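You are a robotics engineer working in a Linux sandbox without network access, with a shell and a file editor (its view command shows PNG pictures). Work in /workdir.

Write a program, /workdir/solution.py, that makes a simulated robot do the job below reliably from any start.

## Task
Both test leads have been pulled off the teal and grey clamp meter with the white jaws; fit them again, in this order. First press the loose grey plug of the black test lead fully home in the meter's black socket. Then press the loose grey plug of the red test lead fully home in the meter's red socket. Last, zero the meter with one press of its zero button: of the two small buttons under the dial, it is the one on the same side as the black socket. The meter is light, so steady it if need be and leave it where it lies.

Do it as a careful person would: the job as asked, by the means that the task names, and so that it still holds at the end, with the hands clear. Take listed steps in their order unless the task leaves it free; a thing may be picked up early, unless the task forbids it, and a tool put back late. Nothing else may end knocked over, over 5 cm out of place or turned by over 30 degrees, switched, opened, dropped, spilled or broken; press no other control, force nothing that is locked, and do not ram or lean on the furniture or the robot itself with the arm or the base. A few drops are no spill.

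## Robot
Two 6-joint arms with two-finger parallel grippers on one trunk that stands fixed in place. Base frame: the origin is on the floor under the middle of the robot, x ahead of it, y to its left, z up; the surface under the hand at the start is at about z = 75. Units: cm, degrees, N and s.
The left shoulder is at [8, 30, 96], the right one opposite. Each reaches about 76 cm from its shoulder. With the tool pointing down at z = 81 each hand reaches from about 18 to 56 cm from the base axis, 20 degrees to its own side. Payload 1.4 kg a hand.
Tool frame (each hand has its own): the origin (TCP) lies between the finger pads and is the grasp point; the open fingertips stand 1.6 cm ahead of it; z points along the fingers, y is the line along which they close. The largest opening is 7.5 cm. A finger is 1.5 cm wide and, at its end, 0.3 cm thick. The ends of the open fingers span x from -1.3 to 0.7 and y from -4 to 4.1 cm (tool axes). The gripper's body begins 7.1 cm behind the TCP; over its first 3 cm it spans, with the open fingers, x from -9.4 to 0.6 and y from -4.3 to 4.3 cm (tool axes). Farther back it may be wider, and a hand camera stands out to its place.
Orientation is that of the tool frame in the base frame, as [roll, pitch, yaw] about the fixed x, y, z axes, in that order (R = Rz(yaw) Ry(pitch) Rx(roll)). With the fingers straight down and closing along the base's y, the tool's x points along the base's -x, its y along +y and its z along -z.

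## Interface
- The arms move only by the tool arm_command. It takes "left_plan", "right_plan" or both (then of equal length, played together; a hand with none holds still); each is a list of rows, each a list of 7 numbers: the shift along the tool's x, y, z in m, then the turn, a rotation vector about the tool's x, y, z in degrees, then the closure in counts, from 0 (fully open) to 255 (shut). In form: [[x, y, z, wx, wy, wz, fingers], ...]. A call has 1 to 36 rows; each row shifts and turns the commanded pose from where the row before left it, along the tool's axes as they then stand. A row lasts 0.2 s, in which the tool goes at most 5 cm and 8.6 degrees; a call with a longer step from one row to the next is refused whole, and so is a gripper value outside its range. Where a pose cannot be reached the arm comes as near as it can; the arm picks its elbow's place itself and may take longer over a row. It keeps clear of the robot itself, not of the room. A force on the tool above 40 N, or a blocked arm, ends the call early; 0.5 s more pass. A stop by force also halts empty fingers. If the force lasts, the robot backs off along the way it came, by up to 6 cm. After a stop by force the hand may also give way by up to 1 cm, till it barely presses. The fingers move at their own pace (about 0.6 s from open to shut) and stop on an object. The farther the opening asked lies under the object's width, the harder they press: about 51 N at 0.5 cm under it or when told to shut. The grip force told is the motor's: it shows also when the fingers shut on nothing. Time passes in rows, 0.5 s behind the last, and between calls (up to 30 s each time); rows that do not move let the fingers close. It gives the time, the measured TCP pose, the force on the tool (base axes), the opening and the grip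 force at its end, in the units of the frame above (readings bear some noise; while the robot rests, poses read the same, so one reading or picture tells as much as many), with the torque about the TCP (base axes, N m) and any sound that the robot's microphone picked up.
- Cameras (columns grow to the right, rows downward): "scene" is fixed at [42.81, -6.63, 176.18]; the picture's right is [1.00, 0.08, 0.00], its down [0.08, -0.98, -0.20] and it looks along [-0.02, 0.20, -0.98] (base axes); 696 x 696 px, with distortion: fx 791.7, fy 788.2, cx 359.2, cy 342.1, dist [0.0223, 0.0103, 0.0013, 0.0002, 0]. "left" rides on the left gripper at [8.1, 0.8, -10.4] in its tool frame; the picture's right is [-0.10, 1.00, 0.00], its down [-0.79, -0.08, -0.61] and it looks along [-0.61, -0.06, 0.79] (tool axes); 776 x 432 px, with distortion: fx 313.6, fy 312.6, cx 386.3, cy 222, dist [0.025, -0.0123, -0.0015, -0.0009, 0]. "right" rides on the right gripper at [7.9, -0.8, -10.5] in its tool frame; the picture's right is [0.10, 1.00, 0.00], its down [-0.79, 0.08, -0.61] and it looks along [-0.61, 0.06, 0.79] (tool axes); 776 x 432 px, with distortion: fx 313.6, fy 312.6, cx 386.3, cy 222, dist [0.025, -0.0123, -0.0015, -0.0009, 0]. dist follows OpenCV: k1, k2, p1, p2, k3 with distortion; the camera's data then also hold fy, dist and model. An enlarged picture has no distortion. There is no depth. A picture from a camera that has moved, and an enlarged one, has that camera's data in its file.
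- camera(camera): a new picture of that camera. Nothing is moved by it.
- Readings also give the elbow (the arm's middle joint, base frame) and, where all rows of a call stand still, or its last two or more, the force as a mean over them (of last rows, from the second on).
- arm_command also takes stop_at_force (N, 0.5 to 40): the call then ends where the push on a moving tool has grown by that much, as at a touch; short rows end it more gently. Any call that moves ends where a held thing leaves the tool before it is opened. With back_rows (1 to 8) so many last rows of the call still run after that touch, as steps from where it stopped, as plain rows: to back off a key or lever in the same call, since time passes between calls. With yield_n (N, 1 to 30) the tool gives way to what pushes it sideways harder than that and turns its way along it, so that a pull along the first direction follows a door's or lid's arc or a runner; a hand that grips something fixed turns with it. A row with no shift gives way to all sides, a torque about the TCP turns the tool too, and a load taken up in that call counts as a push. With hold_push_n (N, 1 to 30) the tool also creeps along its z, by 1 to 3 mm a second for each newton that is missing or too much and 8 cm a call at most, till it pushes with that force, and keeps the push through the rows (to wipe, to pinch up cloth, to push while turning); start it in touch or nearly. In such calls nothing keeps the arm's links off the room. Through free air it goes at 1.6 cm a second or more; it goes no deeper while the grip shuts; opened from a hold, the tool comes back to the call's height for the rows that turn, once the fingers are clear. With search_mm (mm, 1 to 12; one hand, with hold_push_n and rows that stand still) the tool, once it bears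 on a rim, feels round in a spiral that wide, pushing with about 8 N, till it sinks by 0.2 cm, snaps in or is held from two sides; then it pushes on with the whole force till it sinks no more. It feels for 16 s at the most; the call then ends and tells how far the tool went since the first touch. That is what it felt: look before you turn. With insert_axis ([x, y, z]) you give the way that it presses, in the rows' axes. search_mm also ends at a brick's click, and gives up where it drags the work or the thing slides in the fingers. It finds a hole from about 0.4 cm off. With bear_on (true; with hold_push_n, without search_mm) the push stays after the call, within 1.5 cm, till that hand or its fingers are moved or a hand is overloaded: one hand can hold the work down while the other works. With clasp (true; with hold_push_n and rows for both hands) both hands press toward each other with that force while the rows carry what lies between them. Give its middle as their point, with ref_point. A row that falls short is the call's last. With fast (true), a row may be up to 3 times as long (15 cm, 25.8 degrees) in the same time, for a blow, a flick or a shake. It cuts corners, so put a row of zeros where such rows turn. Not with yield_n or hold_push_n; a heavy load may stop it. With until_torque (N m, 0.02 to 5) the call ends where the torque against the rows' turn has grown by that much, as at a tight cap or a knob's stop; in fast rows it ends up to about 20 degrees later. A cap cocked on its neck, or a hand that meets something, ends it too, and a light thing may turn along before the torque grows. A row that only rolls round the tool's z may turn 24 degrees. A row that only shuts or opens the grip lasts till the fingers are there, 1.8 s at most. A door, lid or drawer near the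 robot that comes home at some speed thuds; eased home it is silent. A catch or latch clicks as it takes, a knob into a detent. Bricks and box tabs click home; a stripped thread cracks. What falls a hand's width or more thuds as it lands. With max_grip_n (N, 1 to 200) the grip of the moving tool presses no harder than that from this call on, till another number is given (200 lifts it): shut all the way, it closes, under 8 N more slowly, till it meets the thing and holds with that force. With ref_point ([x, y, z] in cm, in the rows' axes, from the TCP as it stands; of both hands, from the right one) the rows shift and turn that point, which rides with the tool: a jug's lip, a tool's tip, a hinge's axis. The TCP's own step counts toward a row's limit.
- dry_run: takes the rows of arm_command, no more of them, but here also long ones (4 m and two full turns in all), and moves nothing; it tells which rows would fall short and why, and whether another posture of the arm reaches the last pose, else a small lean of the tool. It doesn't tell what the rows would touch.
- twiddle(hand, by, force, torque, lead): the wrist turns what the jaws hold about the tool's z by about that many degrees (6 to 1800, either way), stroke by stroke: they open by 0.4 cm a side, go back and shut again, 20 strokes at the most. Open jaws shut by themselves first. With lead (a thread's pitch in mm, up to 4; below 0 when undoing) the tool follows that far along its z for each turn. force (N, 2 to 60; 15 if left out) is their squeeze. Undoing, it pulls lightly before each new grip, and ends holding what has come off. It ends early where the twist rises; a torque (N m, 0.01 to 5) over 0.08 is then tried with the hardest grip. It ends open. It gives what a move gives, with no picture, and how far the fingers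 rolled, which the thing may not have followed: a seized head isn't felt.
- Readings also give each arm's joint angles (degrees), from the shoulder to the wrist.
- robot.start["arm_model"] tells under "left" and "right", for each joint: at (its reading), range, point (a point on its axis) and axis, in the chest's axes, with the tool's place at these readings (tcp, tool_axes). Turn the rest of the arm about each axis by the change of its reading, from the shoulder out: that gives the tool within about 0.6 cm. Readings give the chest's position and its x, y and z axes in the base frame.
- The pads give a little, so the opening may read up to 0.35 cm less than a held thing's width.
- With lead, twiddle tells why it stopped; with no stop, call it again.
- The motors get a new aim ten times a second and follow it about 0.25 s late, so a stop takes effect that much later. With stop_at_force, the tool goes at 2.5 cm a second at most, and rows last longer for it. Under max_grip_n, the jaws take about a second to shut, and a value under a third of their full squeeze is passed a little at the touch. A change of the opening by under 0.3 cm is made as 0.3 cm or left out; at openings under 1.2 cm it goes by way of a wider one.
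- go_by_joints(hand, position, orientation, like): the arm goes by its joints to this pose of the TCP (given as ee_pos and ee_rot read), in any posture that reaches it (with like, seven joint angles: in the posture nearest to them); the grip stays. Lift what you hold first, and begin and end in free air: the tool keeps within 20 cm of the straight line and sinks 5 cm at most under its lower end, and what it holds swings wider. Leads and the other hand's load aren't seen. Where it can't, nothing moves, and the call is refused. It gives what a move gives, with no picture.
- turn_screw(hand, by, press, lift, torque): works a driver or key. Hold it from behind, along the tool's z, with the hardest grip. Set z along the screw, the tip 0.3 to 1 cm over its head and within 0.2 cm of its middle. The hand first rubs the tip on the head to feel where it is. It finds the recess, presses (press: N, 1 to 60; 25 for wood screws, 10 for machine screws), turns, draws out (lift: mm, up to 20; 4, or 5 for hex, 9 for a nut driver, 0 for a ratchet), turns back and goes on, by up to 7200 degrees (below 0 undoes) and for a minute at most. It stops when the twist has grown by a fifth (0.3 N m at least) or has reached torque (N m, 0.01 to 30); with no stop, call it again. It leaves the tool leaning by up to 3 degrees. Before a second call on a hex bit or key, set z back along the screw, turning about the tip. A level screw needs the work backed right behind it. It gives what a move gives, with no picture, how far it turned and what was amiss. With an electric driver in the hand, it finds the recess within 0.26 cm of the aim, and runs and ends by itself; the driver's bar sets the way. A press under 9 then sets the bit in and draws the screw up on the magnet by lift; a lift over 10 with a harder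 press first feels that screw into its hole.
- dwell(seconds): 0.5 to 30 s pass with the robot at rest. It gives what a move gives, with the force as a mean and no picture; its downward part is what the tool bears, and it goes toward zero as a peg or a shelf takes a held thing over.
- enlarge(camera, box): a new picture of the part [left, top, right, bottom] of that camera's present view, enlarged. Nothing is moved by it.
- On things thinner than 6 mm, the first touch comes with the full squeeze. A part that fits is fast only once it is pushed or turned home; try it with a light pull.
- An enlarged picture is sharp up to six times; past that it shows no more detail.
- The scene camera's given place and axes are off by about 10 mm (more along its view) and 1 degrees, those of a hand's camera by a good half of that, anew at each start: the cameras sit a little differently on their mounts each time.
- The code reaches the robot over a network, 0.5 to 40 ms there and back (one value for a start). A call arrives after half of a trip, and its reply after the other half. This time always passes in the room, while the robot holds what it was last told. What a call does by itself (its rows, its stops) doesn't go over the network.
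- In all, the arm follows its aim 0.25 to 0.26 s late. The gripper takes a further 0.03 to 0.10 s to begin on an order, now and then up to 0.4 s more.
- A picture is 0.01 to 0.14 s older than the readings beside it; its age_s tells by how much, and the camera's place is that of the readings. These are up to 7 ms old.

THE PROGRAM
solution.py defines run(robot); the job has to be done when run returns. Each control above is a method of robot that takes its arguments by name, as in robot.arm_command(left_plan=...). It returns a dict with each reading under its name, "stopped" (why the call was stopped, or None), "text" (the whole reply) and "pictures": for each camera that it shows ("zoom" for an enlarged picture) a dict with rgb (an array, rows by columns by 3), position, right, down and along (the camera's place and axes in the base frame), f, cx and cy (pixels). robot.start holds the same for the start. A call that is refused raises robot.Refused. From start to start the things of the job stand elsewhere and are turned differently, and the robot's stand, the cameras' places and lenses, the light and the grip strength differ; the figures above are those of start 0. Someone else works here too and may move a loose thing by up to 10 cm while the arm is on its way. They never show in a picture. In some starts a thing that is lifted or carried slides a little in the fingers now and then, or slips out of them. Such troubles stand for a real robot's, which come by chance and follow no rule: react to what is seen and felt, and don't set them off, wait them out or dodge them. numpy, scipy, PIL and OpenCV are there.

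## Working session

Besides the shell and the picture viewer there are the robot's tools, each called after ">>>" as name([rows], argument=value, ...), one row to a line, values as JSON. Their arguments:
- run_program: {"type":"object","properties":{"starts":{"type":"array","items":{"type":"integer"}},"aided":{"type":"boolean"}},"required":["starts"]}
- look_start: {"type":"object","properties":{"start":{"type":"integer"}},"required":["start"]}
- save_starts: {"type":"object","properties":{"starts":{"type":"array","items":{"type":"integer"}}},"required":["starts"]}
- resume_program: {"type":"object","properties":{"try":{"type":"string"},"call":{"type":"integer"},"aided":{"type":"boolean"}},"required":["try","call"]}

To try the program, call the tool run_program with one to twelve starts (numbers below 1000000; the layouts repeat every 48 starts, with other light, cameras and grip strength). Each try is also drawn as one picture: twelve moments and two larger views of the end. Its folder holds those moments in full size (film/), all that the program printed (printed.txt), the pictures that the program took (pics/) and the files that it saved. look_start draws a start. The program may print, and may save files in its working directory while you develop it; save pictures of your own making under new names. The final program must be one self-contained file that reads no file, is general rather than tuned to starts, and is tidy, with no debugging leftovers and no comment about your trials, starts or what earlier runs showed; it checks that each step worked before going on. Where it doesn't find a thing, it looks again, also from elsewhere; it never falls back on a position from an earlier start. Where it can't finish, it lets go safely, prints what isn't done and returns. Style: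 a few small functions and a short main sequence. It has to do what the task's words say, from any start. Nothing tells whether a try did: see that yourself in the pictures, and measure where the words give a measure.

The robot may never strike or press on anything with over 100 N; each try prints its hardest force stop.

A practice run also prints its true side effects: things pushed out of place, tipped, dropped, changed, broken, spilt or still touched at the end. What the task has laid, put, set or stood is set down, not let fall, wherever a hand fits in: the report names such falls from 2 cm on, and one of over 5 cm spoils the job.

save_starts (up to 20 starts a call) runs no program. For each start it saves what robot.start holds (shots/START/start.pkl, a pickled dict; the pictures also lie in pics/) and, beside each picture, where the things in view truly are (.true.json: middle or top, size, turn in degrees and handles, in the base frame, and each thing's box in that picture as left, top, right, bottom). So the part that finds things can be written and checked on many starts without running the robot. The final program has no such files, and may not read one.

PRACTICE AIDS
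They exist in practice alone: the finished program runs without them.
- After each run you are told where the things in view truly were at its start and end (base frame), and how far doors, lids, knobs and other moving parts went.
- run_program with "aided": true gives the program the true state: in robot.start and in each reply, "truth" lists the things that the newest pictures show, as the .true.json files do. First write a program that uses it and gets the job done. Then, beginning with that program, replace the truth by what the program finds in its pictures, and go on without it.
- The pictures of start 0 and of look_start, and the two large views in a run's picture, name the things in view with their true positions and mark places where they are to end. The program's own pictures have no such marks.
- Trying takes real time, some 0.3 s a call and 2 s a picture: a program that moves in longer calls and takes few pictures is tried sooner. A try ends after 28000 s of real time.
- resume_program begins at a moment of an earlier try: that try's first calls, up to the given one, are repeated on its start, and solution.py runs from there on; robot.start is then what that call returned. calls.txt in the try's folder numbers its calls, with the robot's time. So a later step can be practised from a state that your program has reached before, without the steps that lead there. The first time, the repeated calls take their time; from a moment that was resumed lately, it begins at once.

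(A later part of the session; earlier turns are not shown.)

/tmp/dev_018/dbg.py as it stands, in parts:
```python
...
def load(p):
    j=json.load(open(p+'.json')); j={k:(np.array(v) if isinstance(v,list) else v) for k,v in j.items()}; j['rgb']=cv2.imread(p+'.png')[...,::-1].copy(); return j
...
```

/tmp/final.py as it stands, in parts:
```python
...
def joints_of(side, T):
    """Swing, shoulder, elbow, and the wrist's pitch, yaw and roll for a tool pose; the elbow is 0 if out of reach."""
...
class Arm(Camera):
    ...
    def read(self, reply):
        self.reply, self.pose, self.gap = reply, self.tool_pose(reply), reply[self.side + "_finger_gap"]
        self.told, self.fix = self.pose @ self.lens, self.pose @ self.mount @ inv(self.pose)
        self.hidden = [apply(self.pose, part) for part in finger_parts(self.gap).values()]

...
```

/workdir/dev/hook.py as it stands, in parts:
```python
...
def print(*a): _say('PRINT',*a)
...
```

```bash
cd /workdir; cat dev/show.py | head -40
```

```text
exec(open('/workdir/dev/dbg.py').read())
def getview(l):
    p=dict(l['pic']); p['rgb']=cv2.imdecode(p['rgb'],1)
    v=View(p,l['cast'],l['fix']); v.hidden=list(l['hidden']); v.riders=l.get('riders',[]); v.raw=p['rgb']
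    return v
def logof(run): return pickle.load(open(glob.glob(f'/workdir/runs/{run}/log.pkl')[0],'rb'))
def views(run): return {l['n']:l for l in logof(run) if l['tag']=='view'}
def picture(l,marks=True):
    v=getview(l); im=np.ascontiguousarray(v.raw[...,::-1])
    if marks:
        for kind,pose,*_ in l['fits']:
            draw(v,pose,meter_model if kind=='meter' else finger_model(l['gap']) if kind=='finger' else plug_model(kind,True),im)
        for h in v.hidden: cv2.polylines(im,[np.round(h).astype(np.int32)],True,(255,200,0),1)
    return im
if __name__=='__main__' and len(sys.argv)>1:
    raw='-r' in sys.argv; args=[a for a in sys.argv[1:] if a!='-r']; ims=[]; labs=[]
    for a in args:
        if not a.isdigit(): run=a; V=views(a); continue
        n=min(V,key=lambda k:abs(k-int(a))); ims.append(picture(V[n],not raw)); labs.append(f'{run} {n}')
    c=2 if len(ims)<=4 else 3
    sheet(ims,c,776 if c==2 else 600,'a',labs)
```

```bash
cd /workdir; python3 dev/show.py 028_start23 -r 57 70 85 87 109 125
```

```text
(no output)
```

View /workdir/viz/a.png

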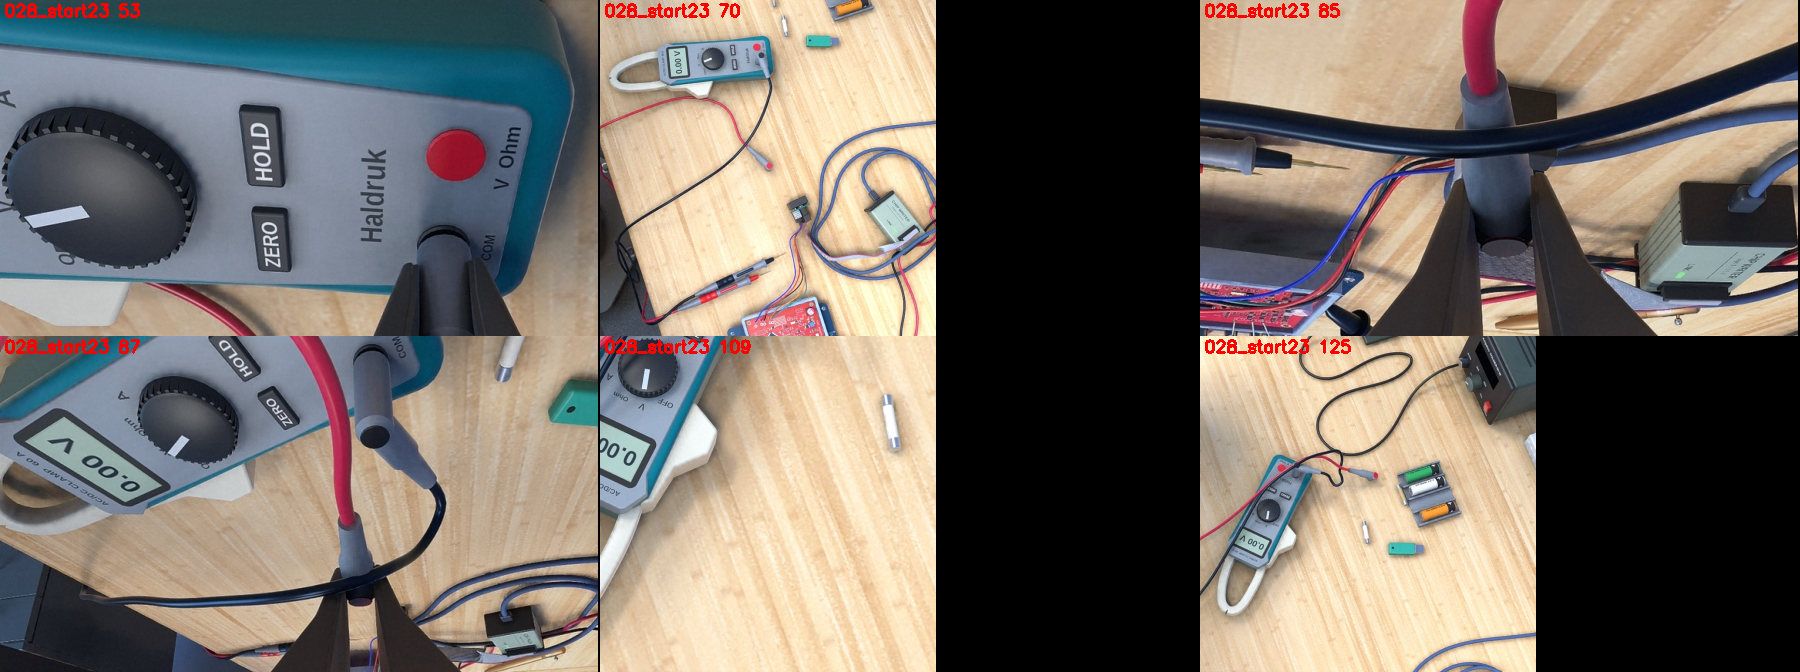

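```bash
cd /workdir; awk '$1>=104 && $1<=140' runs/028_start28/log.txt | cut -c1-170 | grep -v -E "nudge|settle" | head -50; python3 dev/show.py 028_start28 -r 26 104 116 118 124 149
```

```text
104 171.3 PLUG red [ 35.34 -17.93  75.03] z[0.04 0.08 1.  ] h52 anchor [-1.87  4.58] free inf ease -124 lacks -inf spots 129
105 188.5   move r 14 [ 33.46 -18.91  83.47] h52 t-0 r-1 lag [ 0.37  0.4  -0.09] F [-5.5 -2.9  0.2] gap 2.61 lee33
106 188.5  fit right red [ 33.17 -19.05  75.28] z[0.07 0.09 0.99] h50 0.94 168 moved [-0.53 -0.23 -0.24] 3
106 188.5 GRASP right seat [ 33.17 -19.05  75.28] z[0.07 0.09 0.99] h50 cost 5.8 flip 0 h50 t-2 r-0 right 0
107 195.7   move r 10 [ 33.94 -18.3   79.64] h50 t-1 r-1 lag [-0.02  0.12 -0.31] F [0.2 0.2 0.7] gap 2.61 lee28
108 195.7  fit right red [ 33.18 -19.    75.27] z[0.07 0.09 0.99] h50 0.93 160 moved [ 0.01  0.04 -0.01] 0
109 197.1   move r 3 [ 33.54 -18.49  79.36] h51 t-2 r-0 lag [-0.01  0.1  -0.26] F [ 0.8 -1.2  1.4] gap 2.61 lee27
110 197.1  fit right red [ 33.16 -19.01  75.28] z[0.07 0.09 0.99] h50 0.91 154 moved [-0.02 -0.01  0.01] 0
111 199.7   move r 9 [ 33.35 -18.6   77.25] h50 t-2 r-0 lag [-0.07 -0.06 -0.38] F [-0.2 -0.4  1.4] gap 2.61 lee24
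112 201.0   move r 3 [ 33.37 -18.7   77.25] h50 t-2 r-1 lag [-0.09  0.04 -0.38] F [ 0.  -0.8  1.8] gap 0.97 lee24
112 201.0 TAKEN 0.97
113 202.1   move r 3 [ 33.65 -18.19  79.61] h51 t-3 r-0 lag [0.4  0.44 0.46] F [-1.3 -0.6 -1.7] gap 0.97 lee30
114 202.1  fit right red [ 33.43 -18.55  77.64] z[0.08 0.11 0.99] h49 0.92 87 moved [ 0.08  0.02 -0.01] 1
115 203.7   move r 4 [ 34.71 -16.97  84.02] h50 t-3 r-0 lag [0.41 0.5  0.53] F [ 2.8  0.1 -2.6] gap 0.97 lee25
116 203.7  fit right red [ 34.47 -17.3   82.1 ] z[0.08 0.11 0.99] h49 1.00 87 moved [-0.02  0.03  0.05] 0
117 206.0   move r 8 [41.86 -1.04 85.37] h67 t5 r-0 lag [ 0.06  0.77 -0.35] F [-3.8 -3.   0.3] gap 0.97 lee11
118 206.0  fit right meter [41.97 -0.13 78.98] z[-0.01  0.05  1.  ] h179 0.85 364 moved [-0.07  1.08  0.64] 4
119 206.0  fit right red [41.84 -1.14 83.43] z[-0.01 -0.01  1.  ] h66 0.98 86 moved [0.01 0.03 0.02] 0
120 213.4   move r 16 [39.83  1.27 85.63] h-11 t6 r-2 lag [ 0.3   0.16 -0.08] F [-4.  -3.2 -0.1] gap 0.97 lee10
121 213.4  fit right meter [42.15 -0.54 78.74] z[ 0.01 -0.01  1.  ] h178 0.98 347 moved [ 0.18 -0.41 -0.24] 4
122 213.4  fit right red [39.6   1.19 83.69] z[-0.01  0.05  1.  ] h-12 0.94 89 moved [-0.12 -0.    0.  ] 0
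123 220.2   move r 17 [42.09 -0.19 85.79] h77 t4 r0 lag [ 0.1   0.77 -0.41] F [4.1 2.4 1.2] gap 0.97 lee7
124 220.2  fit right meter [41.91 -0.03 79.  ] z[-0.01  0.05  1.  ] h-180 0.89 389 moved [-0.23  0.5   0.26] 4
125 220.2  fit right red [42.08 -0.34 83.8 ] z[0.01 0.01 1.  ] h75 0.93 89 moved [ 0.03  0.12 -0.06] 0
126 228.1   move r 17 [39.69  1.55 85.23] h-10 t6 r-3 lag [0.37 0.01 0.4 ] F [ 6.3  6.  -0.1] gap 0.97 lee10
127 228.1  fit right meter [42.25 -0.62 78.82] z[ 0.01 -0.01  1.  ] h178 0.96 331 moved [ 0.33 -0.59 -0.18] 4
127 228.1 PRINT Starting this step again: the meter does not stay in its place.
127 228.1 BEGIN lay_down
128 233.1   move r 1 [39.56  1.46 85.43] h-10 t5 r-3 lag [0.5 0.1 0.7] F [-1.1 -1.5 -2.2] gap 0.97 lee9
129 234.8   move r 6 [34.19  8.65 85.69] h-10 t5 r-1 lag [-0.15  0.81 -0.19] F [-3.8 -6.7 -0.6] gap 0.97 lee7
130 237.3   move r 10 [34.1  10.18 79.19] h-10 t5 r1 lag [-0.25  0.18 -0.86] F [0.2 0.2 1.7] gap 0.97 lee11
131 238.5   move r 3 [34.14 10.21 78.72] h-10 t5 r1 lag [-0.29  0.15 -1.  ] F [ 0.6 -1.2  2.6] gap 0.97 lee11
132 239.6   move r 3 [34.2  10.14 78.1 ] h-10 t6 r1 lag [-0.35  0.22 -0.98] F [3.3 2.7 1.7] gap 0.97 lee11
133 240.7   move r 3 [34.29 10.16 77.59] h-10 t6 r1 lag [-0.44  0.2  -1.08] F [ 0.2 -1.4  2.4] gap 0.97 lee12
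134 241.8   move r 3 [34.29 10.15 77.45] h-10 t6 r1 lag [-0.44  0.21 -1.55] F [-2.2 -2.9  5.4] gap 0.97 lee12
134 241.8 DONE lay_down
135 243.0   move r 3 [34.36 10.25 77.26] h-10 t6 r1 lag [-0.51  0.11 -1.36] F [-1.5 -2.3  3.2] gap 1.79 lee12
136 244.5   move r 5 [33.83  9.68 79.91] h-10 t5 r-0 lag [0.02 0.68 0.99] F [ 6.2  6.7 -2.3] gap 1.79 lee9
137 245.6   move r 3 [32.78  9.63 83.32] h-10 t5 r-1 lag [-0.11  0.73  0.93] F [ 0.9 -1.1 -1.8] gap 1.76 lee9
138 247.2   move r 3 [32.75  9.79 83.51] h-10 t5 r-0 lag [-0.08  0.57  0.74] F [ 2.7  2.3 -1. ] gap 7.49 lee9
139 251.5   move r 19 [ 24.79 -45.21  94.03] h-35 t15 r-0 lag [ 0.21  0.21 -0.03] F [ 1.7  0.5 -0.1] gap 7.49 lee15
140 251.5  fit scene meter [44.12  2.61 76.33] z[-0.02 -0.03  1.  ] h-157 0.89 403 moved [-0.09  2.68 -1.77] 22
140 251.5 SURVEY [43.74  3.18 78.1 ] z[-0.02 -0.03  1.  ] h-157 ['black'] False
```

View /workdir/viz/a.png

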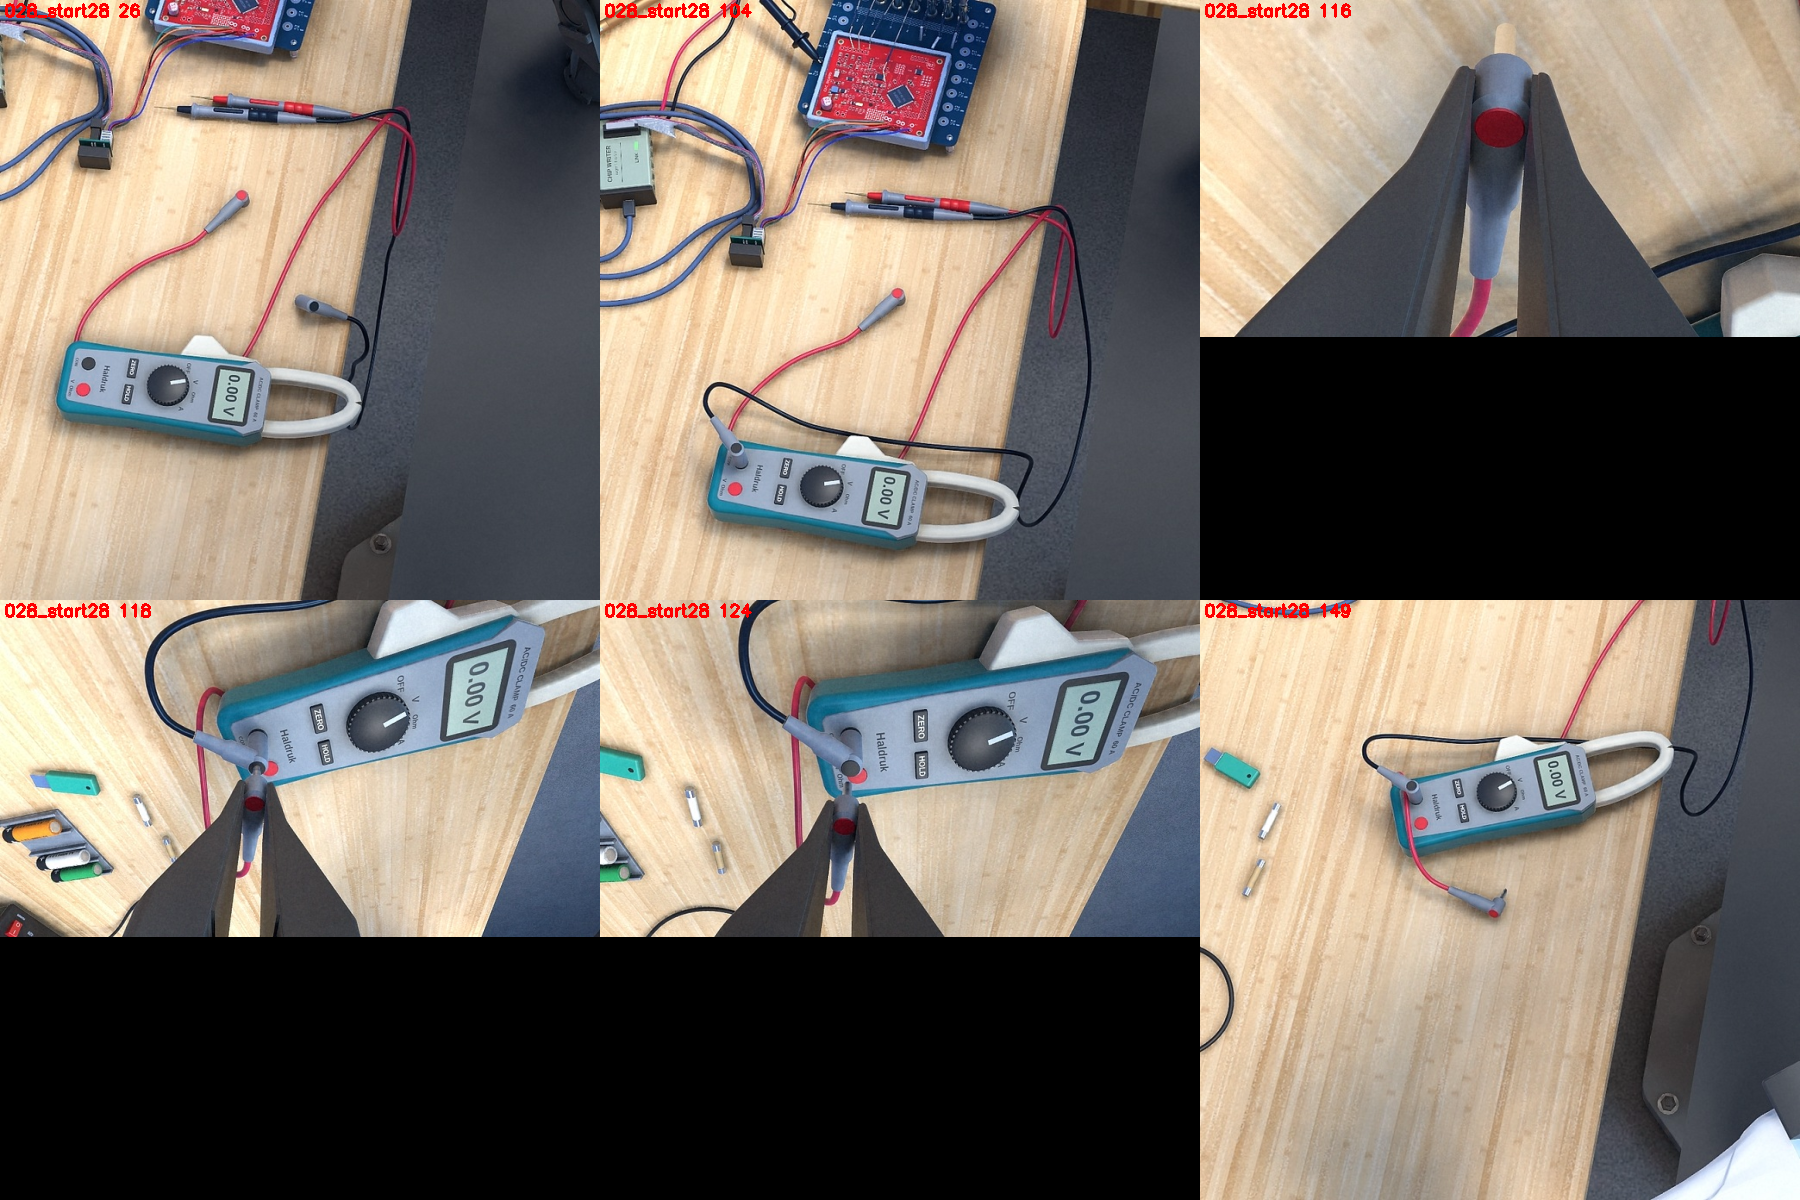

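```bash
cd /workdir; awk '$1>=66 && $1<=124' runs/028_start32/log.txt | grep -E "fit" | awk '$8!="" && $0 ~ / 0\.[4-9]/' | cut -c1-130 | head -12; python3 dev/show.py 028_start32 -r 24 120 122 244 249 265
```

```text
 72  89.9  fit scene red [34.92 -8.04 71.48] z[-0.04  0.25  0.97] h160 0.52 97 moved [-0.26 -1.95 -3.52] 34
 73  89.9  fit scene red [ 30.84 -17.13  91.74] z[0.15 0.09 0.98] h176 0.40 77 moved [-0.09  8.25 16.74] 11
 75  89.9  fit scene red [30.76 -6.59 71.47] z[-0.21  0.31  0.93] h-15 0.29 53 moved [-0.31 -2.53 -3.53] 56
 76  89.9  fit scene red [64.31 -4.32 83.13] z[ 0.31 -0.27  0.91] h-151 0.28 51 moved [-2.84  2.39  8.13] 19
 77  89.9  fit scene red [64.4  -7.48 68.48] z[0.13 0.3  0.94] h3 0.36 69 moved [ 2.33 -1.64 -6.52] 25
 78  89.9  fit scene red [ 26.53 -24.84  75.76] z[0.18 0.04 0.98] h-14 0.29 56 moved [-0.07 -0.    0.76] 27
 79  89.9  fit scene red [34.91 -8.03 71.53] z[-0.05  0.25  0.97] h160 0.51 95 moved [-0.46 -1.75 -3.47] 50
 80  89.9  fit scene red [ 38.11 -22.05  79.98] z[-0.1  -0.43  0.9 ] h-159 0.29 51 moved [-0.66  2.5   4.98] 24
 81  89.9  fit scene red [65.15  3.41 68.94] z[ 0.45 -0.17 -0.88] h91 0.43 65 moved [ 2.42 -1.14 -6.06] 94
 82  89.9  fit scene red [ 31.21 -18.56  87.85] z[-0.12 -0.56  0.82] h-178 0.41 73 moved [ 0.12  6.42 12.85] 24
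 83  89.9  fit scene red [67.89 -6.74 70.57] z[-0.53  0.31  0.79] h-170 0.35 68 moved [ 0.41 -0.25 -4.43] 77
 94 164.8  fit left red [60.09  5.89 75.19] z[-0.28 -0.06  0.96] h96 0.38 60 moved [-0.39  1.44  0.19] 38
```

View /workdir/viz/a.png

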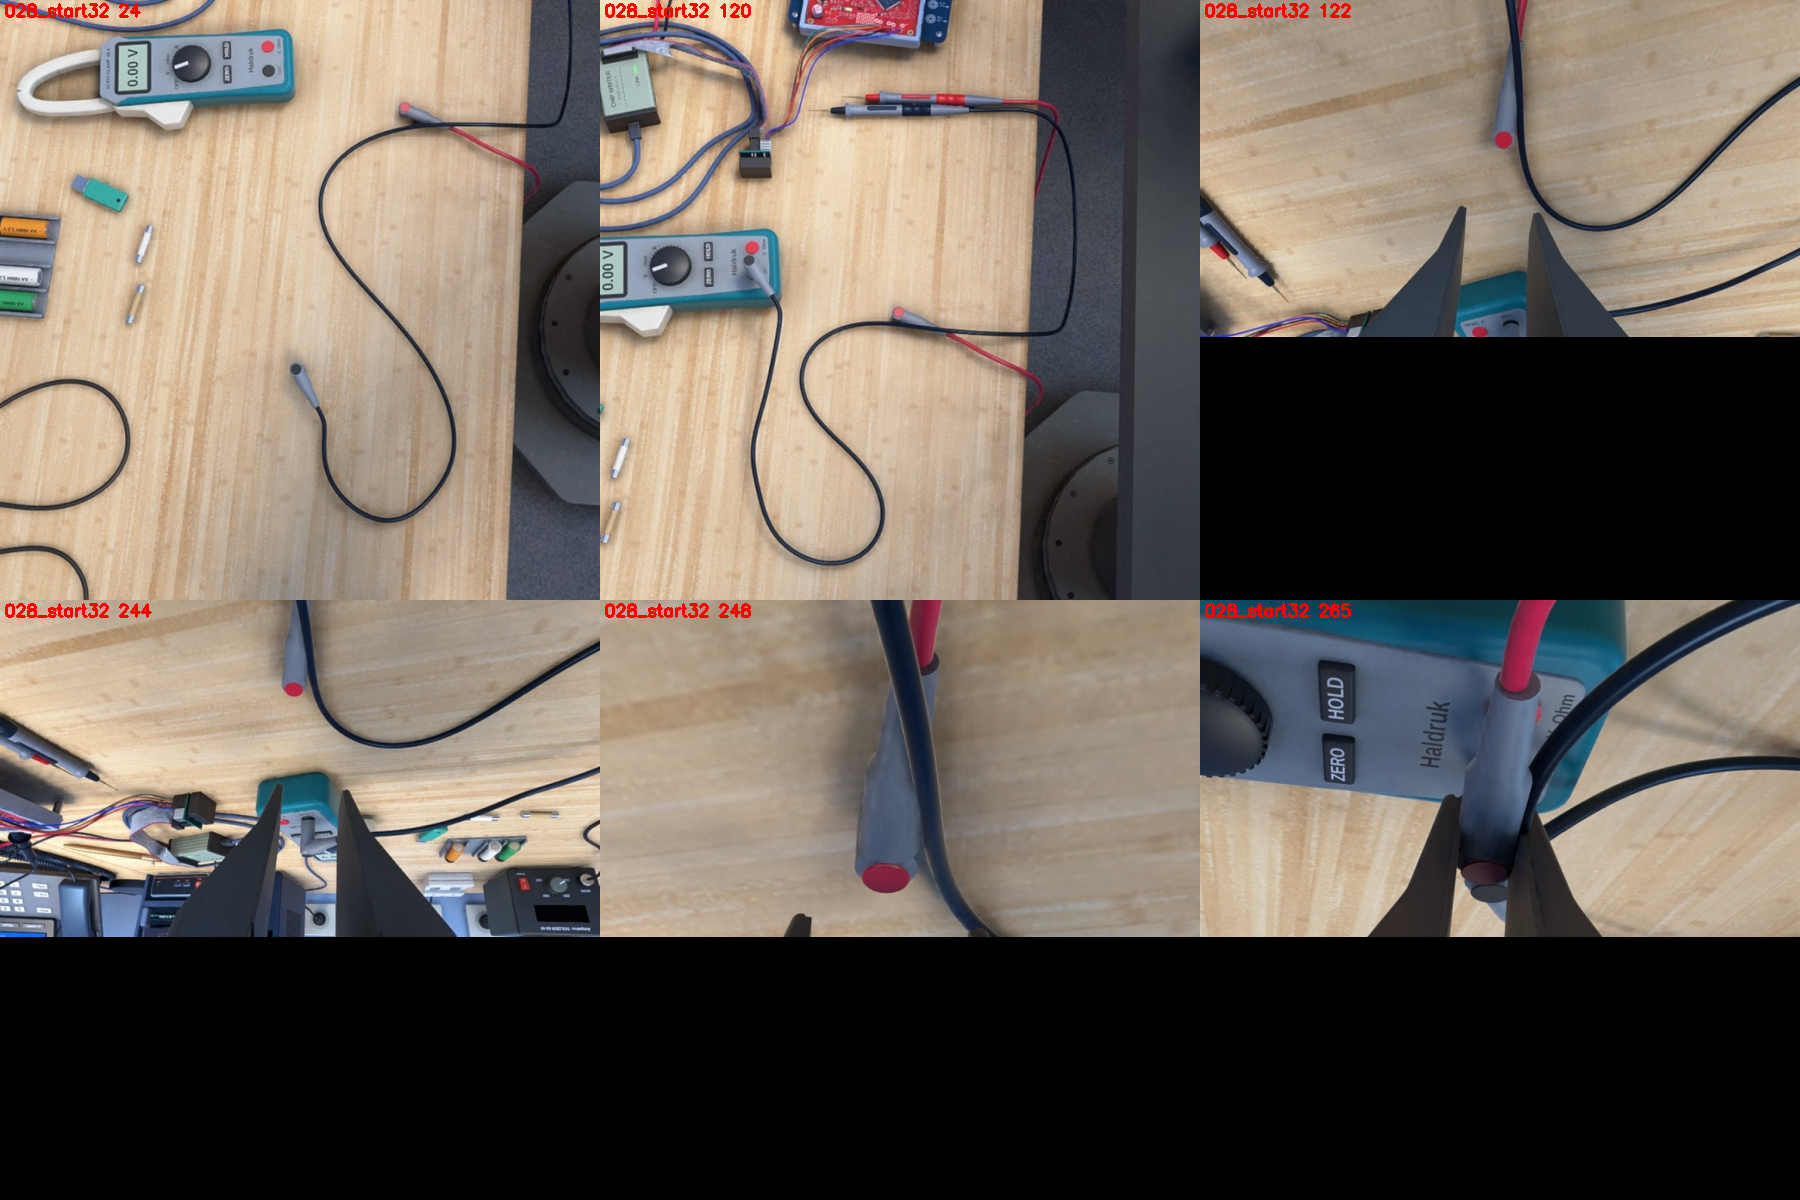

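```bash
cd /workdir; awk '$1>=121 && $1<=124' runs/028_start32/log.txt | cut -c1-150; awk '($1>=33 && $1<=39)||($1>=78 && $1<=112)' runs/028_start29/log.txt | cut -c1-150 | sed 's/  */ /g'
```

```text
121 268.6   move r 13 [34.89 -8.14 83.25] h-20 t1 r1 lag [-0.02  0.05 -0.16] F [-2.8 -3.   0.1] gap 2.62 lee29
122 268.6  fit right red [34.62 -7.49 76.69] z[-0.81  0.11  0.58] h158 0.61 109 moved [-0.12  0.48  1.43] 54
123 280.9   move r 25 [33.05 -6.41 83.66] h159 t-38 r-1 lag [0.04 0.14 0.29] F [ 1.3  2.1 -0.2] gap 2.93 lee7
124 280.9  fit right red [33.37 -7.88 72.43] z[ 0.02 -0.14  0.99] h159 0.49 93 moved [-1.25 -0.39 -4.26] 58
124 280.9 PRINT Starting this step again: the plug is not where it was.
 33 50.3 move l 3 [44.88 -3.75 79.5 ] h-62 t49 r-1 lag [-0.09 0.21 0.49] F [ 6.5 -4.3 -3.1] gap 0.99 lee54
 34 50.3 fit left black [45.37 -4.79 77.14] z[-0.05 0.16 0.99] h118 0.52 33 moved [ 0. -0.02 -0.05] 1
 34 50.3 fit left black [45.37 -4.8 77.14] z[-0.05 0.16 0.99] h116 0.53 34 moved [ 0. -0.01 -0. ] 1
 35 53.3 move l 4 [44.18 -2.2 84.09] h-61 t49 r-1 lag [-0.2 0.11 0.38] F [ 2.6 -3.1 -1.6] gap 0.96 lee52
 36 53.3 fit left black [44.72 -3.25 81.69] z[-0.07 0.16 0.98] h119 0.34 22 moved [ 0.05 -0.02 -0.03] 1
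 36 53.3 fit left black [44.85 -3.48 81.6 ] z[-0.03 0.09 1. ] h117 0.39 26 moved [ 0.13 -0.23 -0.09] 5
 37 57.3 move l 9 [59.37 -4.93 85.19] h-28 t43 r-6 lag [ 0.17 0.16 -0.48] F [0. 1. 0.5] gap 0.96 lee8
 38 57.3 fit left meter [63.21 -7.83 77.88] z[0.02 0.12 0.99] h10 0.76 303 moved [0.55 0.07 0.22] 3
 39 57.3 fit left black [60.07 -5.54 82.69] z[-0. 0.11 0.99] h152 0.33 22 moved [ 0.03 0.04 -0.04] 1
 39 57.3 fit left black [59.87 -5.47 82.49] z[-0.3 0.27 0.91] h154 0.50 35 moved [-0.2 0.07 -0.2 ] 20
 39 57.3 PRINT Starting this step again: the socket is out of reach with this grasp.
 78 120.4 move r 4 [ 44.37 -12.73 84.66] h-40 t48 r12 lag [0.36 0.36 0.75] F [ 0.5 -0.4 -3. ] gap 0.99 lee34
 79 120.4 fit right black [ 45.71 -13.35 82.61] z[-0.35 0.03 0.93] h136 0.73 37 moved [-0.01 -0.03 -0.01] 0
 80 123.9 move r 14 [58.1 -6. 86.35] h20 t31 r-6 lag [ 0.2 -0.12 -0.47] F [-4.8 -1.8 -0.7] gap 0.99 lee9
 81 123.9 fit right meter [63.34 -7.2 79.55] z[-0.07 0.09 0.99] h9 0.88 342 moved [ 0.38 -0.34 0.67] 4
 82 123.9 fit right black [58.82 -6.05 83.89] z[-0.01 0.11 0.99] h-161 0.85 46 moved [-0.03 0.01 -0.05] 0
 82 123.9 CARRY yaw -174 h20 t31 r-6
 82 123.9 settle [ 4.06 -0. -2.44] 5.6
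 83 129.0 move r 10 [62.45 -6.05 84.48] h16 t35 r-6 lag [-0.2 -0.08 -1.07] F [1.7 0.3 1.2] gap 0.99 lee4
 84 129.0 fit right black [63.26 -6.08 82.1 ] z[-0.08 0.09 0.99] h-163 0.85 45 moved [-0.08 0.01 0.02] 1
 85 129.0 fit right meter [63.31 -7.07 79.41] z[-0.07 0.1 0.99] h9 0.82 265 moved [-0.03 0.13 -0.14] 0
 85 129.0 base [ 0.25 -0.29 2.77]
 85 129.0 nudge [-0.35 0.16 -0.75]
 86 130.6 move r 3 [61.91 -6.16 82.43] h16 t34 r-6 lag [0.01 0.2 0.22] F [5.6 2.7 0.5] gap 0.99 lee4
 87 130.6 fit right black [62.7 -6.24 80.03] z[-0.05 0.1 0.99] h-164 0.78 41 moved [ 0.03 -0.01 0. ] 1
 88 130.6 fit right meter [63.21 -7. 79.45] z[-0.07 0.09 0.99] h9 0.80 180 moved [-0.1 0.07 0.04] 0
 88 130.6 base [-0.35 -0.22 0.69]
 88 130.6 settle [0.08 0.37 1.34] 1.8
 89 133.4 move r 10 [62.09 -5.64 84.5 ] h14 t36 r-6 lag [-0.13 0.05 -0.51] F [-3. -2.3 0.8] gap 0.99 lee4
 90 133.4 fit right black [62.94 -5.74 82.15] z[-0.08 0.09 0.99] h-164 0.84 44 moved [-0.01 -0.02 0.01] 1
 91 133.4 fit right meter [63.22 -7.01 79.44] z[-0.07 0.09 0.99] h9 0.82 260 moved [ 0.01 -0.01 -0.01] 0
 91 133.4 base [0.07 0.02 2.83]
 91 133.4 nudge [-0.11 -0.14 -0.76]
 92 135.1 move r 3 [61.72 -5.85 83.01] h14 t35 r-7 lag [0.13 0.13 0.21] F [-12.1 -6.5 -1.2] gap 0.99 lee5
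 93 135.1 fit right black [62.55 -5.95 80.62] z[-0.07 0.1 0.99] h-165 0.88 46 moved [ 0.02 0.03 -0.02] 1
 94 135.1 fit right meter [63.16 -7.02 79.44] z[-0.07 0.09 0.99] h9 0.81 209 moved [-0.06 -0.01 0. ] 0
 94 135.1 base [-0.36 0.03 1.32]
 94 135.1 settle [0.2 0.04 0.76] 0.7
 95 137.8 move r 9 [62.05 -5.62 84.35] h15 t35 r-6 lag [-0.01 -0.07 -0.38] F [3.1 1.2 1.3] gap 0.99 lee4
 96 137.8 fit right black [62.9 -5.7 81.99] z[-0.08 0.09 0.99] h-164 0.89 48 moved [-0.01 -0.02 0.02] 0
 97 137.8 fit right meter [63.29 -7.13 79.47] z[-0.07 0.09 0.99] h9 0.80 253 moved [ 0.13 -0.11 0.03] 0
 97 137.8 base [-0.03 0.21 2.66]
 97 137.8 nudge [ 0. -0.29 -0.58]
 98 139.2 move r 3 [61.88 -5.98 83.06] h15 t35 r-7 lag [0.16 0.02 0.32] F [2.9 1.9 0. ] gap 0.99 lee5
 99 139.2 fit right black [62.72 -6.12 80.67] z[-0.07 0.11 0.99] h-165 0.86 46 moved [ 0.01 -0.01 -0.03] 0
100 139.2 fit right meter [63.24 -7.17 79.47] z[-0.07 0.09 0.99] h9 0.79 207 moved [-0.06 -0.04 -0. ] 0
100 139.2 base [-0.27 -0. 1.33]
100 139.2 settle [0.11 0.06 0.74] 0.8
101 141.9 move r 9 [62. -5.98 84.37] h15 t35 r-6 lag [ 0.14 0.07 -0.25] F [-4.2 -2.4 -0.8] gap 0.99 lee4
102 141.9 fit right black [62.86 -6.05 81.99] z[-0.08 0.09 0.99] h-165 0.85 44 moved [0.01 0.02 0.01] 0
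103 141.9 fit right meter [63.25 -7.07 79.45] z[-0.07 0.09 0.99] h9 0.80 252 moved [ 0.01 0.1 -0.02] 0
103 141.9 base [-0.08 -0.19 2.65]
103 141.9 nudge [-0.01 0.11 -0.6 ]
104 143.4 move r 3 [62.23 -5.83 84.05] h14 t35 r-7 lag [-0.1 0.03 -0.54] F [-9. -5.4 0.1] gap 0.99 lee4
105 143.4 fit right black [63.09 -5.9 81.68] z[-0.08 0.1 0.99] h-165 0.85 45 moved [-0.02 0.01 0.01] 0
106 143.4 fit right meter [63.22 -7.01 79.41] z[-0.07 0.09 0.99] h9 0.83 258 moved [-0.03 0.06 -0.03] 0
106 143.4 base [ 0.18 -0.12 2.37]
106 143.4 nudge [-0.19 -0.09 -1.47]
107 145.5 move r 5 [62.05 -5.93 82.02] h14 t35 r-7 lag [-0.12 0.04 0.01] F [4.9 2.2 1. ] gap 0.99 lee6
108 145.5 fit right black [62.91 -6.01 79.62] z[-0.08 0.09 0.99] h-165 0.61 32 moved [ 0.02 0.01 -0.03] 1
108 145.5 fit right black [63.22 -5.93 79.56] z[-0.1 0.09 0.99] h-165 0.71 36 moved [ 0.31 0.08 -0.06] 1
109 145.5 fit right meter [63.14 -7.02 79.42] z[-0.07 0.09 0.99] h9 0.81 181 moved [-0.07 -0.01 0.01] 0
109 145.5 base [0.25 0.05 0.24]
109 145.5 settle [-0.46 0.04 1.82] 1.6
110 149.7 move r 10 [61.54 -5.94 83.89] h15 t34 r-6 lag [-0.03 0.08 -0.04] F [4.3 1.8 0.7] gap 0.99 lee4
111 149.7 fit right black [62.35 -5.98 81.48] z[-0.05 0.1 0.99] h-165 0.85 45 moved [-0.29 -0.05 0.08] 1
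111 149.7 fit right black [62.34 -5.98 81.48] z[-0.05 0.1 0.99] h-160 0.84 46 moved [-0.01 -0.01 0. ] 4
112 149.7 fit right meter [63.21 -6.98 79.47] z[-0.07 0.09 0.99] h9 0.81 220 moved [0.07 0.04 0.05] 0
112 149.7 base [-0.58 -0.08 2.15]
112 149.7 nudge [ 0.52 0.01 -1.22]
```

```bash
cd /workdir; cat > /tmp/q.py <<'E'
exec(open('/workdir/dev/dbg.py').read())
L=pickle.load(open('runs/028_start29/log.pkl','rb'))
for l in L:
    if l['tag']=='move' and 79<l['n']<125: a,p=joints_of(l['side'],l['aim']),joints_of(l['side'],l['pose']); print(l['n'],a.round(1),(a-p).round(1))
E
python3 /tmp/q.py; ls runs/028_start29; sed -n '83,84p;86p' runs/028_start29/calls.txt | cut -c1-300
```

```text
80 [26.9 56.7 37.1 42.2 -9.   2.7] [-0.2  1.  -0.9  0.2  0.2 -0.5]
83 [ 25.7  66.7  25.1  40.8 -11.    4.6] [ 0.2  0.5  1.3 -1.  -0.7  0.4]
86 [ 26.   66.7  26.6  39.8 -11.3   4.9] [ 0.3 -0.1 -0.3  0.1 -0.4  0.2]
89 [ 26.6  65.4  26.6  40.  -12.6   6.2] [ 0.2  0.2  0.7 -0.6 -0.3  0. ]
92 [ 26.6  65.4  28.2  38.7 -12.8   6.2] [ 0.1 -0.2  0.2 -0.6 -0.3 -0.1]
95 [ 26.3  65.5  26.4  40.1 -12.1   5.8] [ 0.1 -0.   1.  -0.9 -0.6  0.5]
98 [ 26.3  65.5  27.8  38.9 -12.9   5.8] [ 0.1 -0.3  0.1 -0.3 -0.4  0.1]
101 [ 26.1  65.3  26.4  40.2 -12.3   6.1] [ 0.2  0.7 -0.6 -0.1 -0.7  0.4]
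104 [ 26.2  65.7  27.1  39.2 -12.3   6.2] [ 0.1  0.   1.1 -1.  -0.3  0.3]
107 [ 26.3  65.7  30.4  36.1 -12.4   6.2] [ 0.1 -0.5  1.1 -0.6 -0.1  0.2]
110 [ 26.3  65.7  25.6  42.3 -11.7   6.2] [ 0.2  0.2 -0.3  0.2 -0.4  0.3]
113 [ 26.3  67.3  25.6  40.2 -12.3   6.2] [ 0.1  0.1  1.2 -1.1 -0.3 -0.1]
116 [ 26.3  67.3  27.   38.8 -12.6   6.2] [ 0.1 -0.1  0.6 -0.9 -0.5 -0.1]
119 [ 26.5  66.1  26.   40.3 -13.5   7.8] [ 0.2 -0.1  0.8 -0.8 -0.4  0.2]
122 [ 26.6  66.4  28.1  37.9 -13.6   7.9] [ 0.2 -0.3  1.5 -1.1 -0.3  0.2]
calls.txt
film
film.png
log.pkl
log.txt
pics
printed.txt
solution.py
83 129.0 s arm_command
84 129.0 s enlarge
86 130.6 s arm_command
```

```bash
cd /workdir; awk '($1>=208 && $1<=220)||($1>=242 && $1<=259)||($1>=284 && $1<=294)' runs/028_start29/log.txt | grep -v -E 'settle|nudge' | cut -c1-150 | sed 's/  */ /g' | awk '{ if ($3=="fit" && $1==p) next; p=$1; print }' | cut -d' ' -f1,3- ; python3 dev/show.py 028_start29 36 215 220 259 289 293
```

```text
208 PLUG black [52.4 -8.3 75.12] z[-0.31 0.15 0.94] h168 anchor [-49.46 10.04] free inf ease 12 lacks -inf spots 140
209 move r 15 [48.85 -6.61 85.19] h-14 t49 r-4 lag [-0.11 -0.04 -0.44] F [1.3 1.1 0.9] gap 2.57 lee41
210 fit right black [52.56 -7.7 76.11] z[-0.34 0.13 0.93] h168 0.90 119 moved [-0.33 0.36 -0.46] 2
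210 GRASP right seat [52.56 -7.7 76.11] z[-0.34 0.13 0.93] h168 cost 23.9 flip 1 h-13 t51 r-3 right 0
211 move r 10 [50.23 -7.02 80.35] h-13 t51 r-4 lag [ 0.12 -0.05 -0.39] F [-3.4 -1.6 0.8] gap 2.57 lee42
212 fit right black [52.29 -8.02 76.15] z[-0.35 0.13 0.93] h168 0.89 95 moved [-0.27 -0.32 0.04] 1
213 move r 2 [50.32 -7.2 80.26] h-13 t51 r-4 lag [ 0.11 -0.07 -0.34] F [-3.8 0.3 0.7] gap 2.57 lee42
214 fit right black [52.37 -8.03 76.14] z[-0.36 0.14 0.92] h168 0.91 98 moved [ 0.08 -0.01 -0.01] 1
215 move r 9 [50.95 -7.58 78.33] h-14 t51 r-4 lag [ 0.21 -0.09 -0.44] F [-4.5 -1.6 0.8] gap 2.57 lee42
216 move r 3 [51.11 -7.46 78.39] h-14 t51 r-4 lag [ 0.05 -0.21 -0.5 ] F [-3.6 -1.8 2. ] gap 0.99 lee42
216 TAKEN 0.99
217 move r 3 [50.28 -7.56 80.58] h-14 t51 r-4 lag [-0.21 0.11 0.51] F [ 3.8 3. -2.5] gap 0.99 lee41
218 fit right black [51.78 -8.09 78.36] z[-0.35 0.14 0.93] h169 0.81 38 moved [ 0.1 -0.04 -0.02] 1
219 move r 4 [48.58 -7.09 84.96] h-13 t50 r-4 lag [-0.04 -0.04 0.61] F [ 3.2 1.2 -2.7] gap 1.12 lee40
220 fit right black [49.84 -7.61 82.61] z[-0.39 0.16 0.91] h169 0.57 35 moved [-0.23 -0. -0.11] 3
220 PRINT Starting this step again: the socket is out of reach with this grasp.
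220 BEGIN lay_down
242 PLUG black [ 48.39 -14.28 75.11] z[-0.16 0.27 0.95] h133 anchor [-33.16 -9.96] free inf ease 74 lacks -inf spots 149
243 move r 13 [ 44.81 -11.55 84.28] h-42 t46 r15 lag [-0.02 0.09 -0.01] F [-1. -1.4 2.1] gap 3.04 lee35
244 fit right black [ 48.57 -13.67 75.87] z[-0.18 0.24 0.95] h134 0.91 122 moved [ 0.01 -0. -0.23] 2
244 GRASP right seat [ 48.57 -13.67 75.87] z[-0.18 0.24 0.95] h134 cost 27.6 flip 1 h-41 t46 r17 right 20
245 move r 10 [ 46.36 -12.99 80.25] h-40 t46 r17 lag [ 0.12 0.02 -0.14] F [-2.6 0. 0.4] gap 3.04 lee38
246 fit right black [ 48.4 -13.99 76.02] z[-0.21 0.26 0.94] h133 0.83 107 moved [-0.17 -0.32 0.15] 2
247 move r 2 [ 46.37 -13.06 80.11] h-40 t46 r17 lag [ 0.16 -0.16 -0.12] F [-3. -1.9 1.3] gap 3.04 lee38
248 fit right black [ 48.38 -14.02 76. ] z[-0.21 0.26 0.94] h133 0.84 110 moved [-0.02 -0.03 -0.02] 1
249 move r 2 [ 46.46 -13.26 80.07] h-41 t46 r17 lag [ 0.13 -0.18 -0.17] F [-4. -2.4 1. ] gap 3.04 lee38
250 fit right black [ 48.39 -14.02 76. ] z[-0.21 0.26 0.94] h133 0.84 109 moved [ 0.01 -0. -0.01] 1
251 move r 9 [ 47.05 -13.46 78.05] h-42 t46 r17 lag [ 0.32 -0.1 -0.15] F [-1.7 -2. 2. ] gap 3.04 lee38
252 move r 3 [ 47.2 -13.36 78.11] h-42 t46 r17 lag [ 0.17 -0.2 -0.21] F [-3. -1.7 2.2] gap 0.99 lee38
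252 TAKEN 0.99
253 move r 3 [ 46.26 -12.81 80.1 ] h-42 t46 r16 lag [0.33 0.07 1. ] F [-0.8 -1.4 -3.6] gap 0.99 lee37
254 fit right black [ 47.57 -13.26 78.01] z[-0.41 0.03 0.91] h133 0.77 35 moved [-0.07 0.02 -0.07] 1
255 move r 4 [ 45.08 -11.7 84.53] h-42 t46 r15 lag [0.41 0.11 1.05] F [ 0.8 -2.4 -3.5] gap 0.99 lee36
256 fit right black [ 46.55 -12.31 82.43] z[-0.41 0.04 0.91] h133 0.80 37 moved [ 0.17 -0.15 -0.01] 1
257 move r 13 [57.84 -5.61 86.17] h14 t31 r-6 lag [ 0.13 -0.33 -0.22] F [-12.4 -6.2 -1.7] gap 0.99 lee9
258 fit right meter [63.11 -7.21 79.48] z[-0.07 0.09 0.99] h9 0.84 296 moved [ 0.32 -0.36 0.62] 1
259 fit right black [58.46 -5.76 83.77] z[-0.07 0.08 0.99] h-166 0.91 43 moved [-0.25 -0.06 0.08] 1
259 PRINT Starting this step again: the socket is out of reach with this grasp.
259 BEGIN lay_down
284 fit left black [47.61 -6.02 75.2 ] z[ 0.23 -0.94 0.24] h-163 0.72 97 moved [-0.07 0.06 -0.06] 3
284 GRASP left hand over [47.61 -6.02 75.2 ] z[ 0.23 -0.94 0.24] h-163 cost 31.6 flip 1 h17 t42 r-0 right 0
285 move l 9 [45.21 -9.44 79.2 ] h17 t43 r-0 lag [-0.17 0.33 -0.81] F [-2.5 3.8 1. ] gap 1.92 lee11
286 fit left black [47.76 -5.96 75.31] z[ 0.23 -0.94 0.24] h-163 0.70 84 moved [0.15 0.06 0.11] 0
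287 move l 2 [45.37 -9.15 79.11] h17 t43 r-0 lag [-0.28 0.36 -0.97] F [-0.1 -0.9 2. ] gap 1.92 lee12
288 fit left black [47.73 -5.98 75.31] z[ 0.23 -0.94 0.24] h-164 0.68 80 moved [-0.02 -0.01 0. ] 0
289 fit left black [47.79 -5.95 75.29] z[ 0.24 -0.94 0.24] h-163 0.74 89 moved [ 0.04 0.01 -0.02] 0
290 move l 10 [45.22 -9.05 76.52] h17 t43 r-0 lag [-0.27 0.33 -1.08] F [-1. 1.4 2.5] gap 1.92 lee13
291 move l 3 [45.26 -9.06 76.5 ] h17 t43 r-0 lag [-0.31 0.34 -1.06] F [-2.3 5.1 3.2] gap 0.53 lee13
291 TAKEN 0.53
292 move l 3 [43.86 -8.83 78.45] h17 t42 r1 lag [-0.04 -0.23 0.75] F [-0.3 1.7 -0.1] gap 0.53 lee13
293 fit left black [46.12 -5.81 77.26] z[ 0.23 -0.95 0.2 ] h-165 0.95 55 moved [-0.26 -0.18 0.03] 1
294 STOPPED stopped in row 4 (left hand): the held thing left the tool; the commanded pose is now the measured one
294 text stopped in row 4 (left hand): the held thing left the tool; the commanded pose is now the measured one
294 PRINT Starting this step again: the left arm has stopped in row 4 (left hand): the held thing left the tool; the commanded pose is now the m
```

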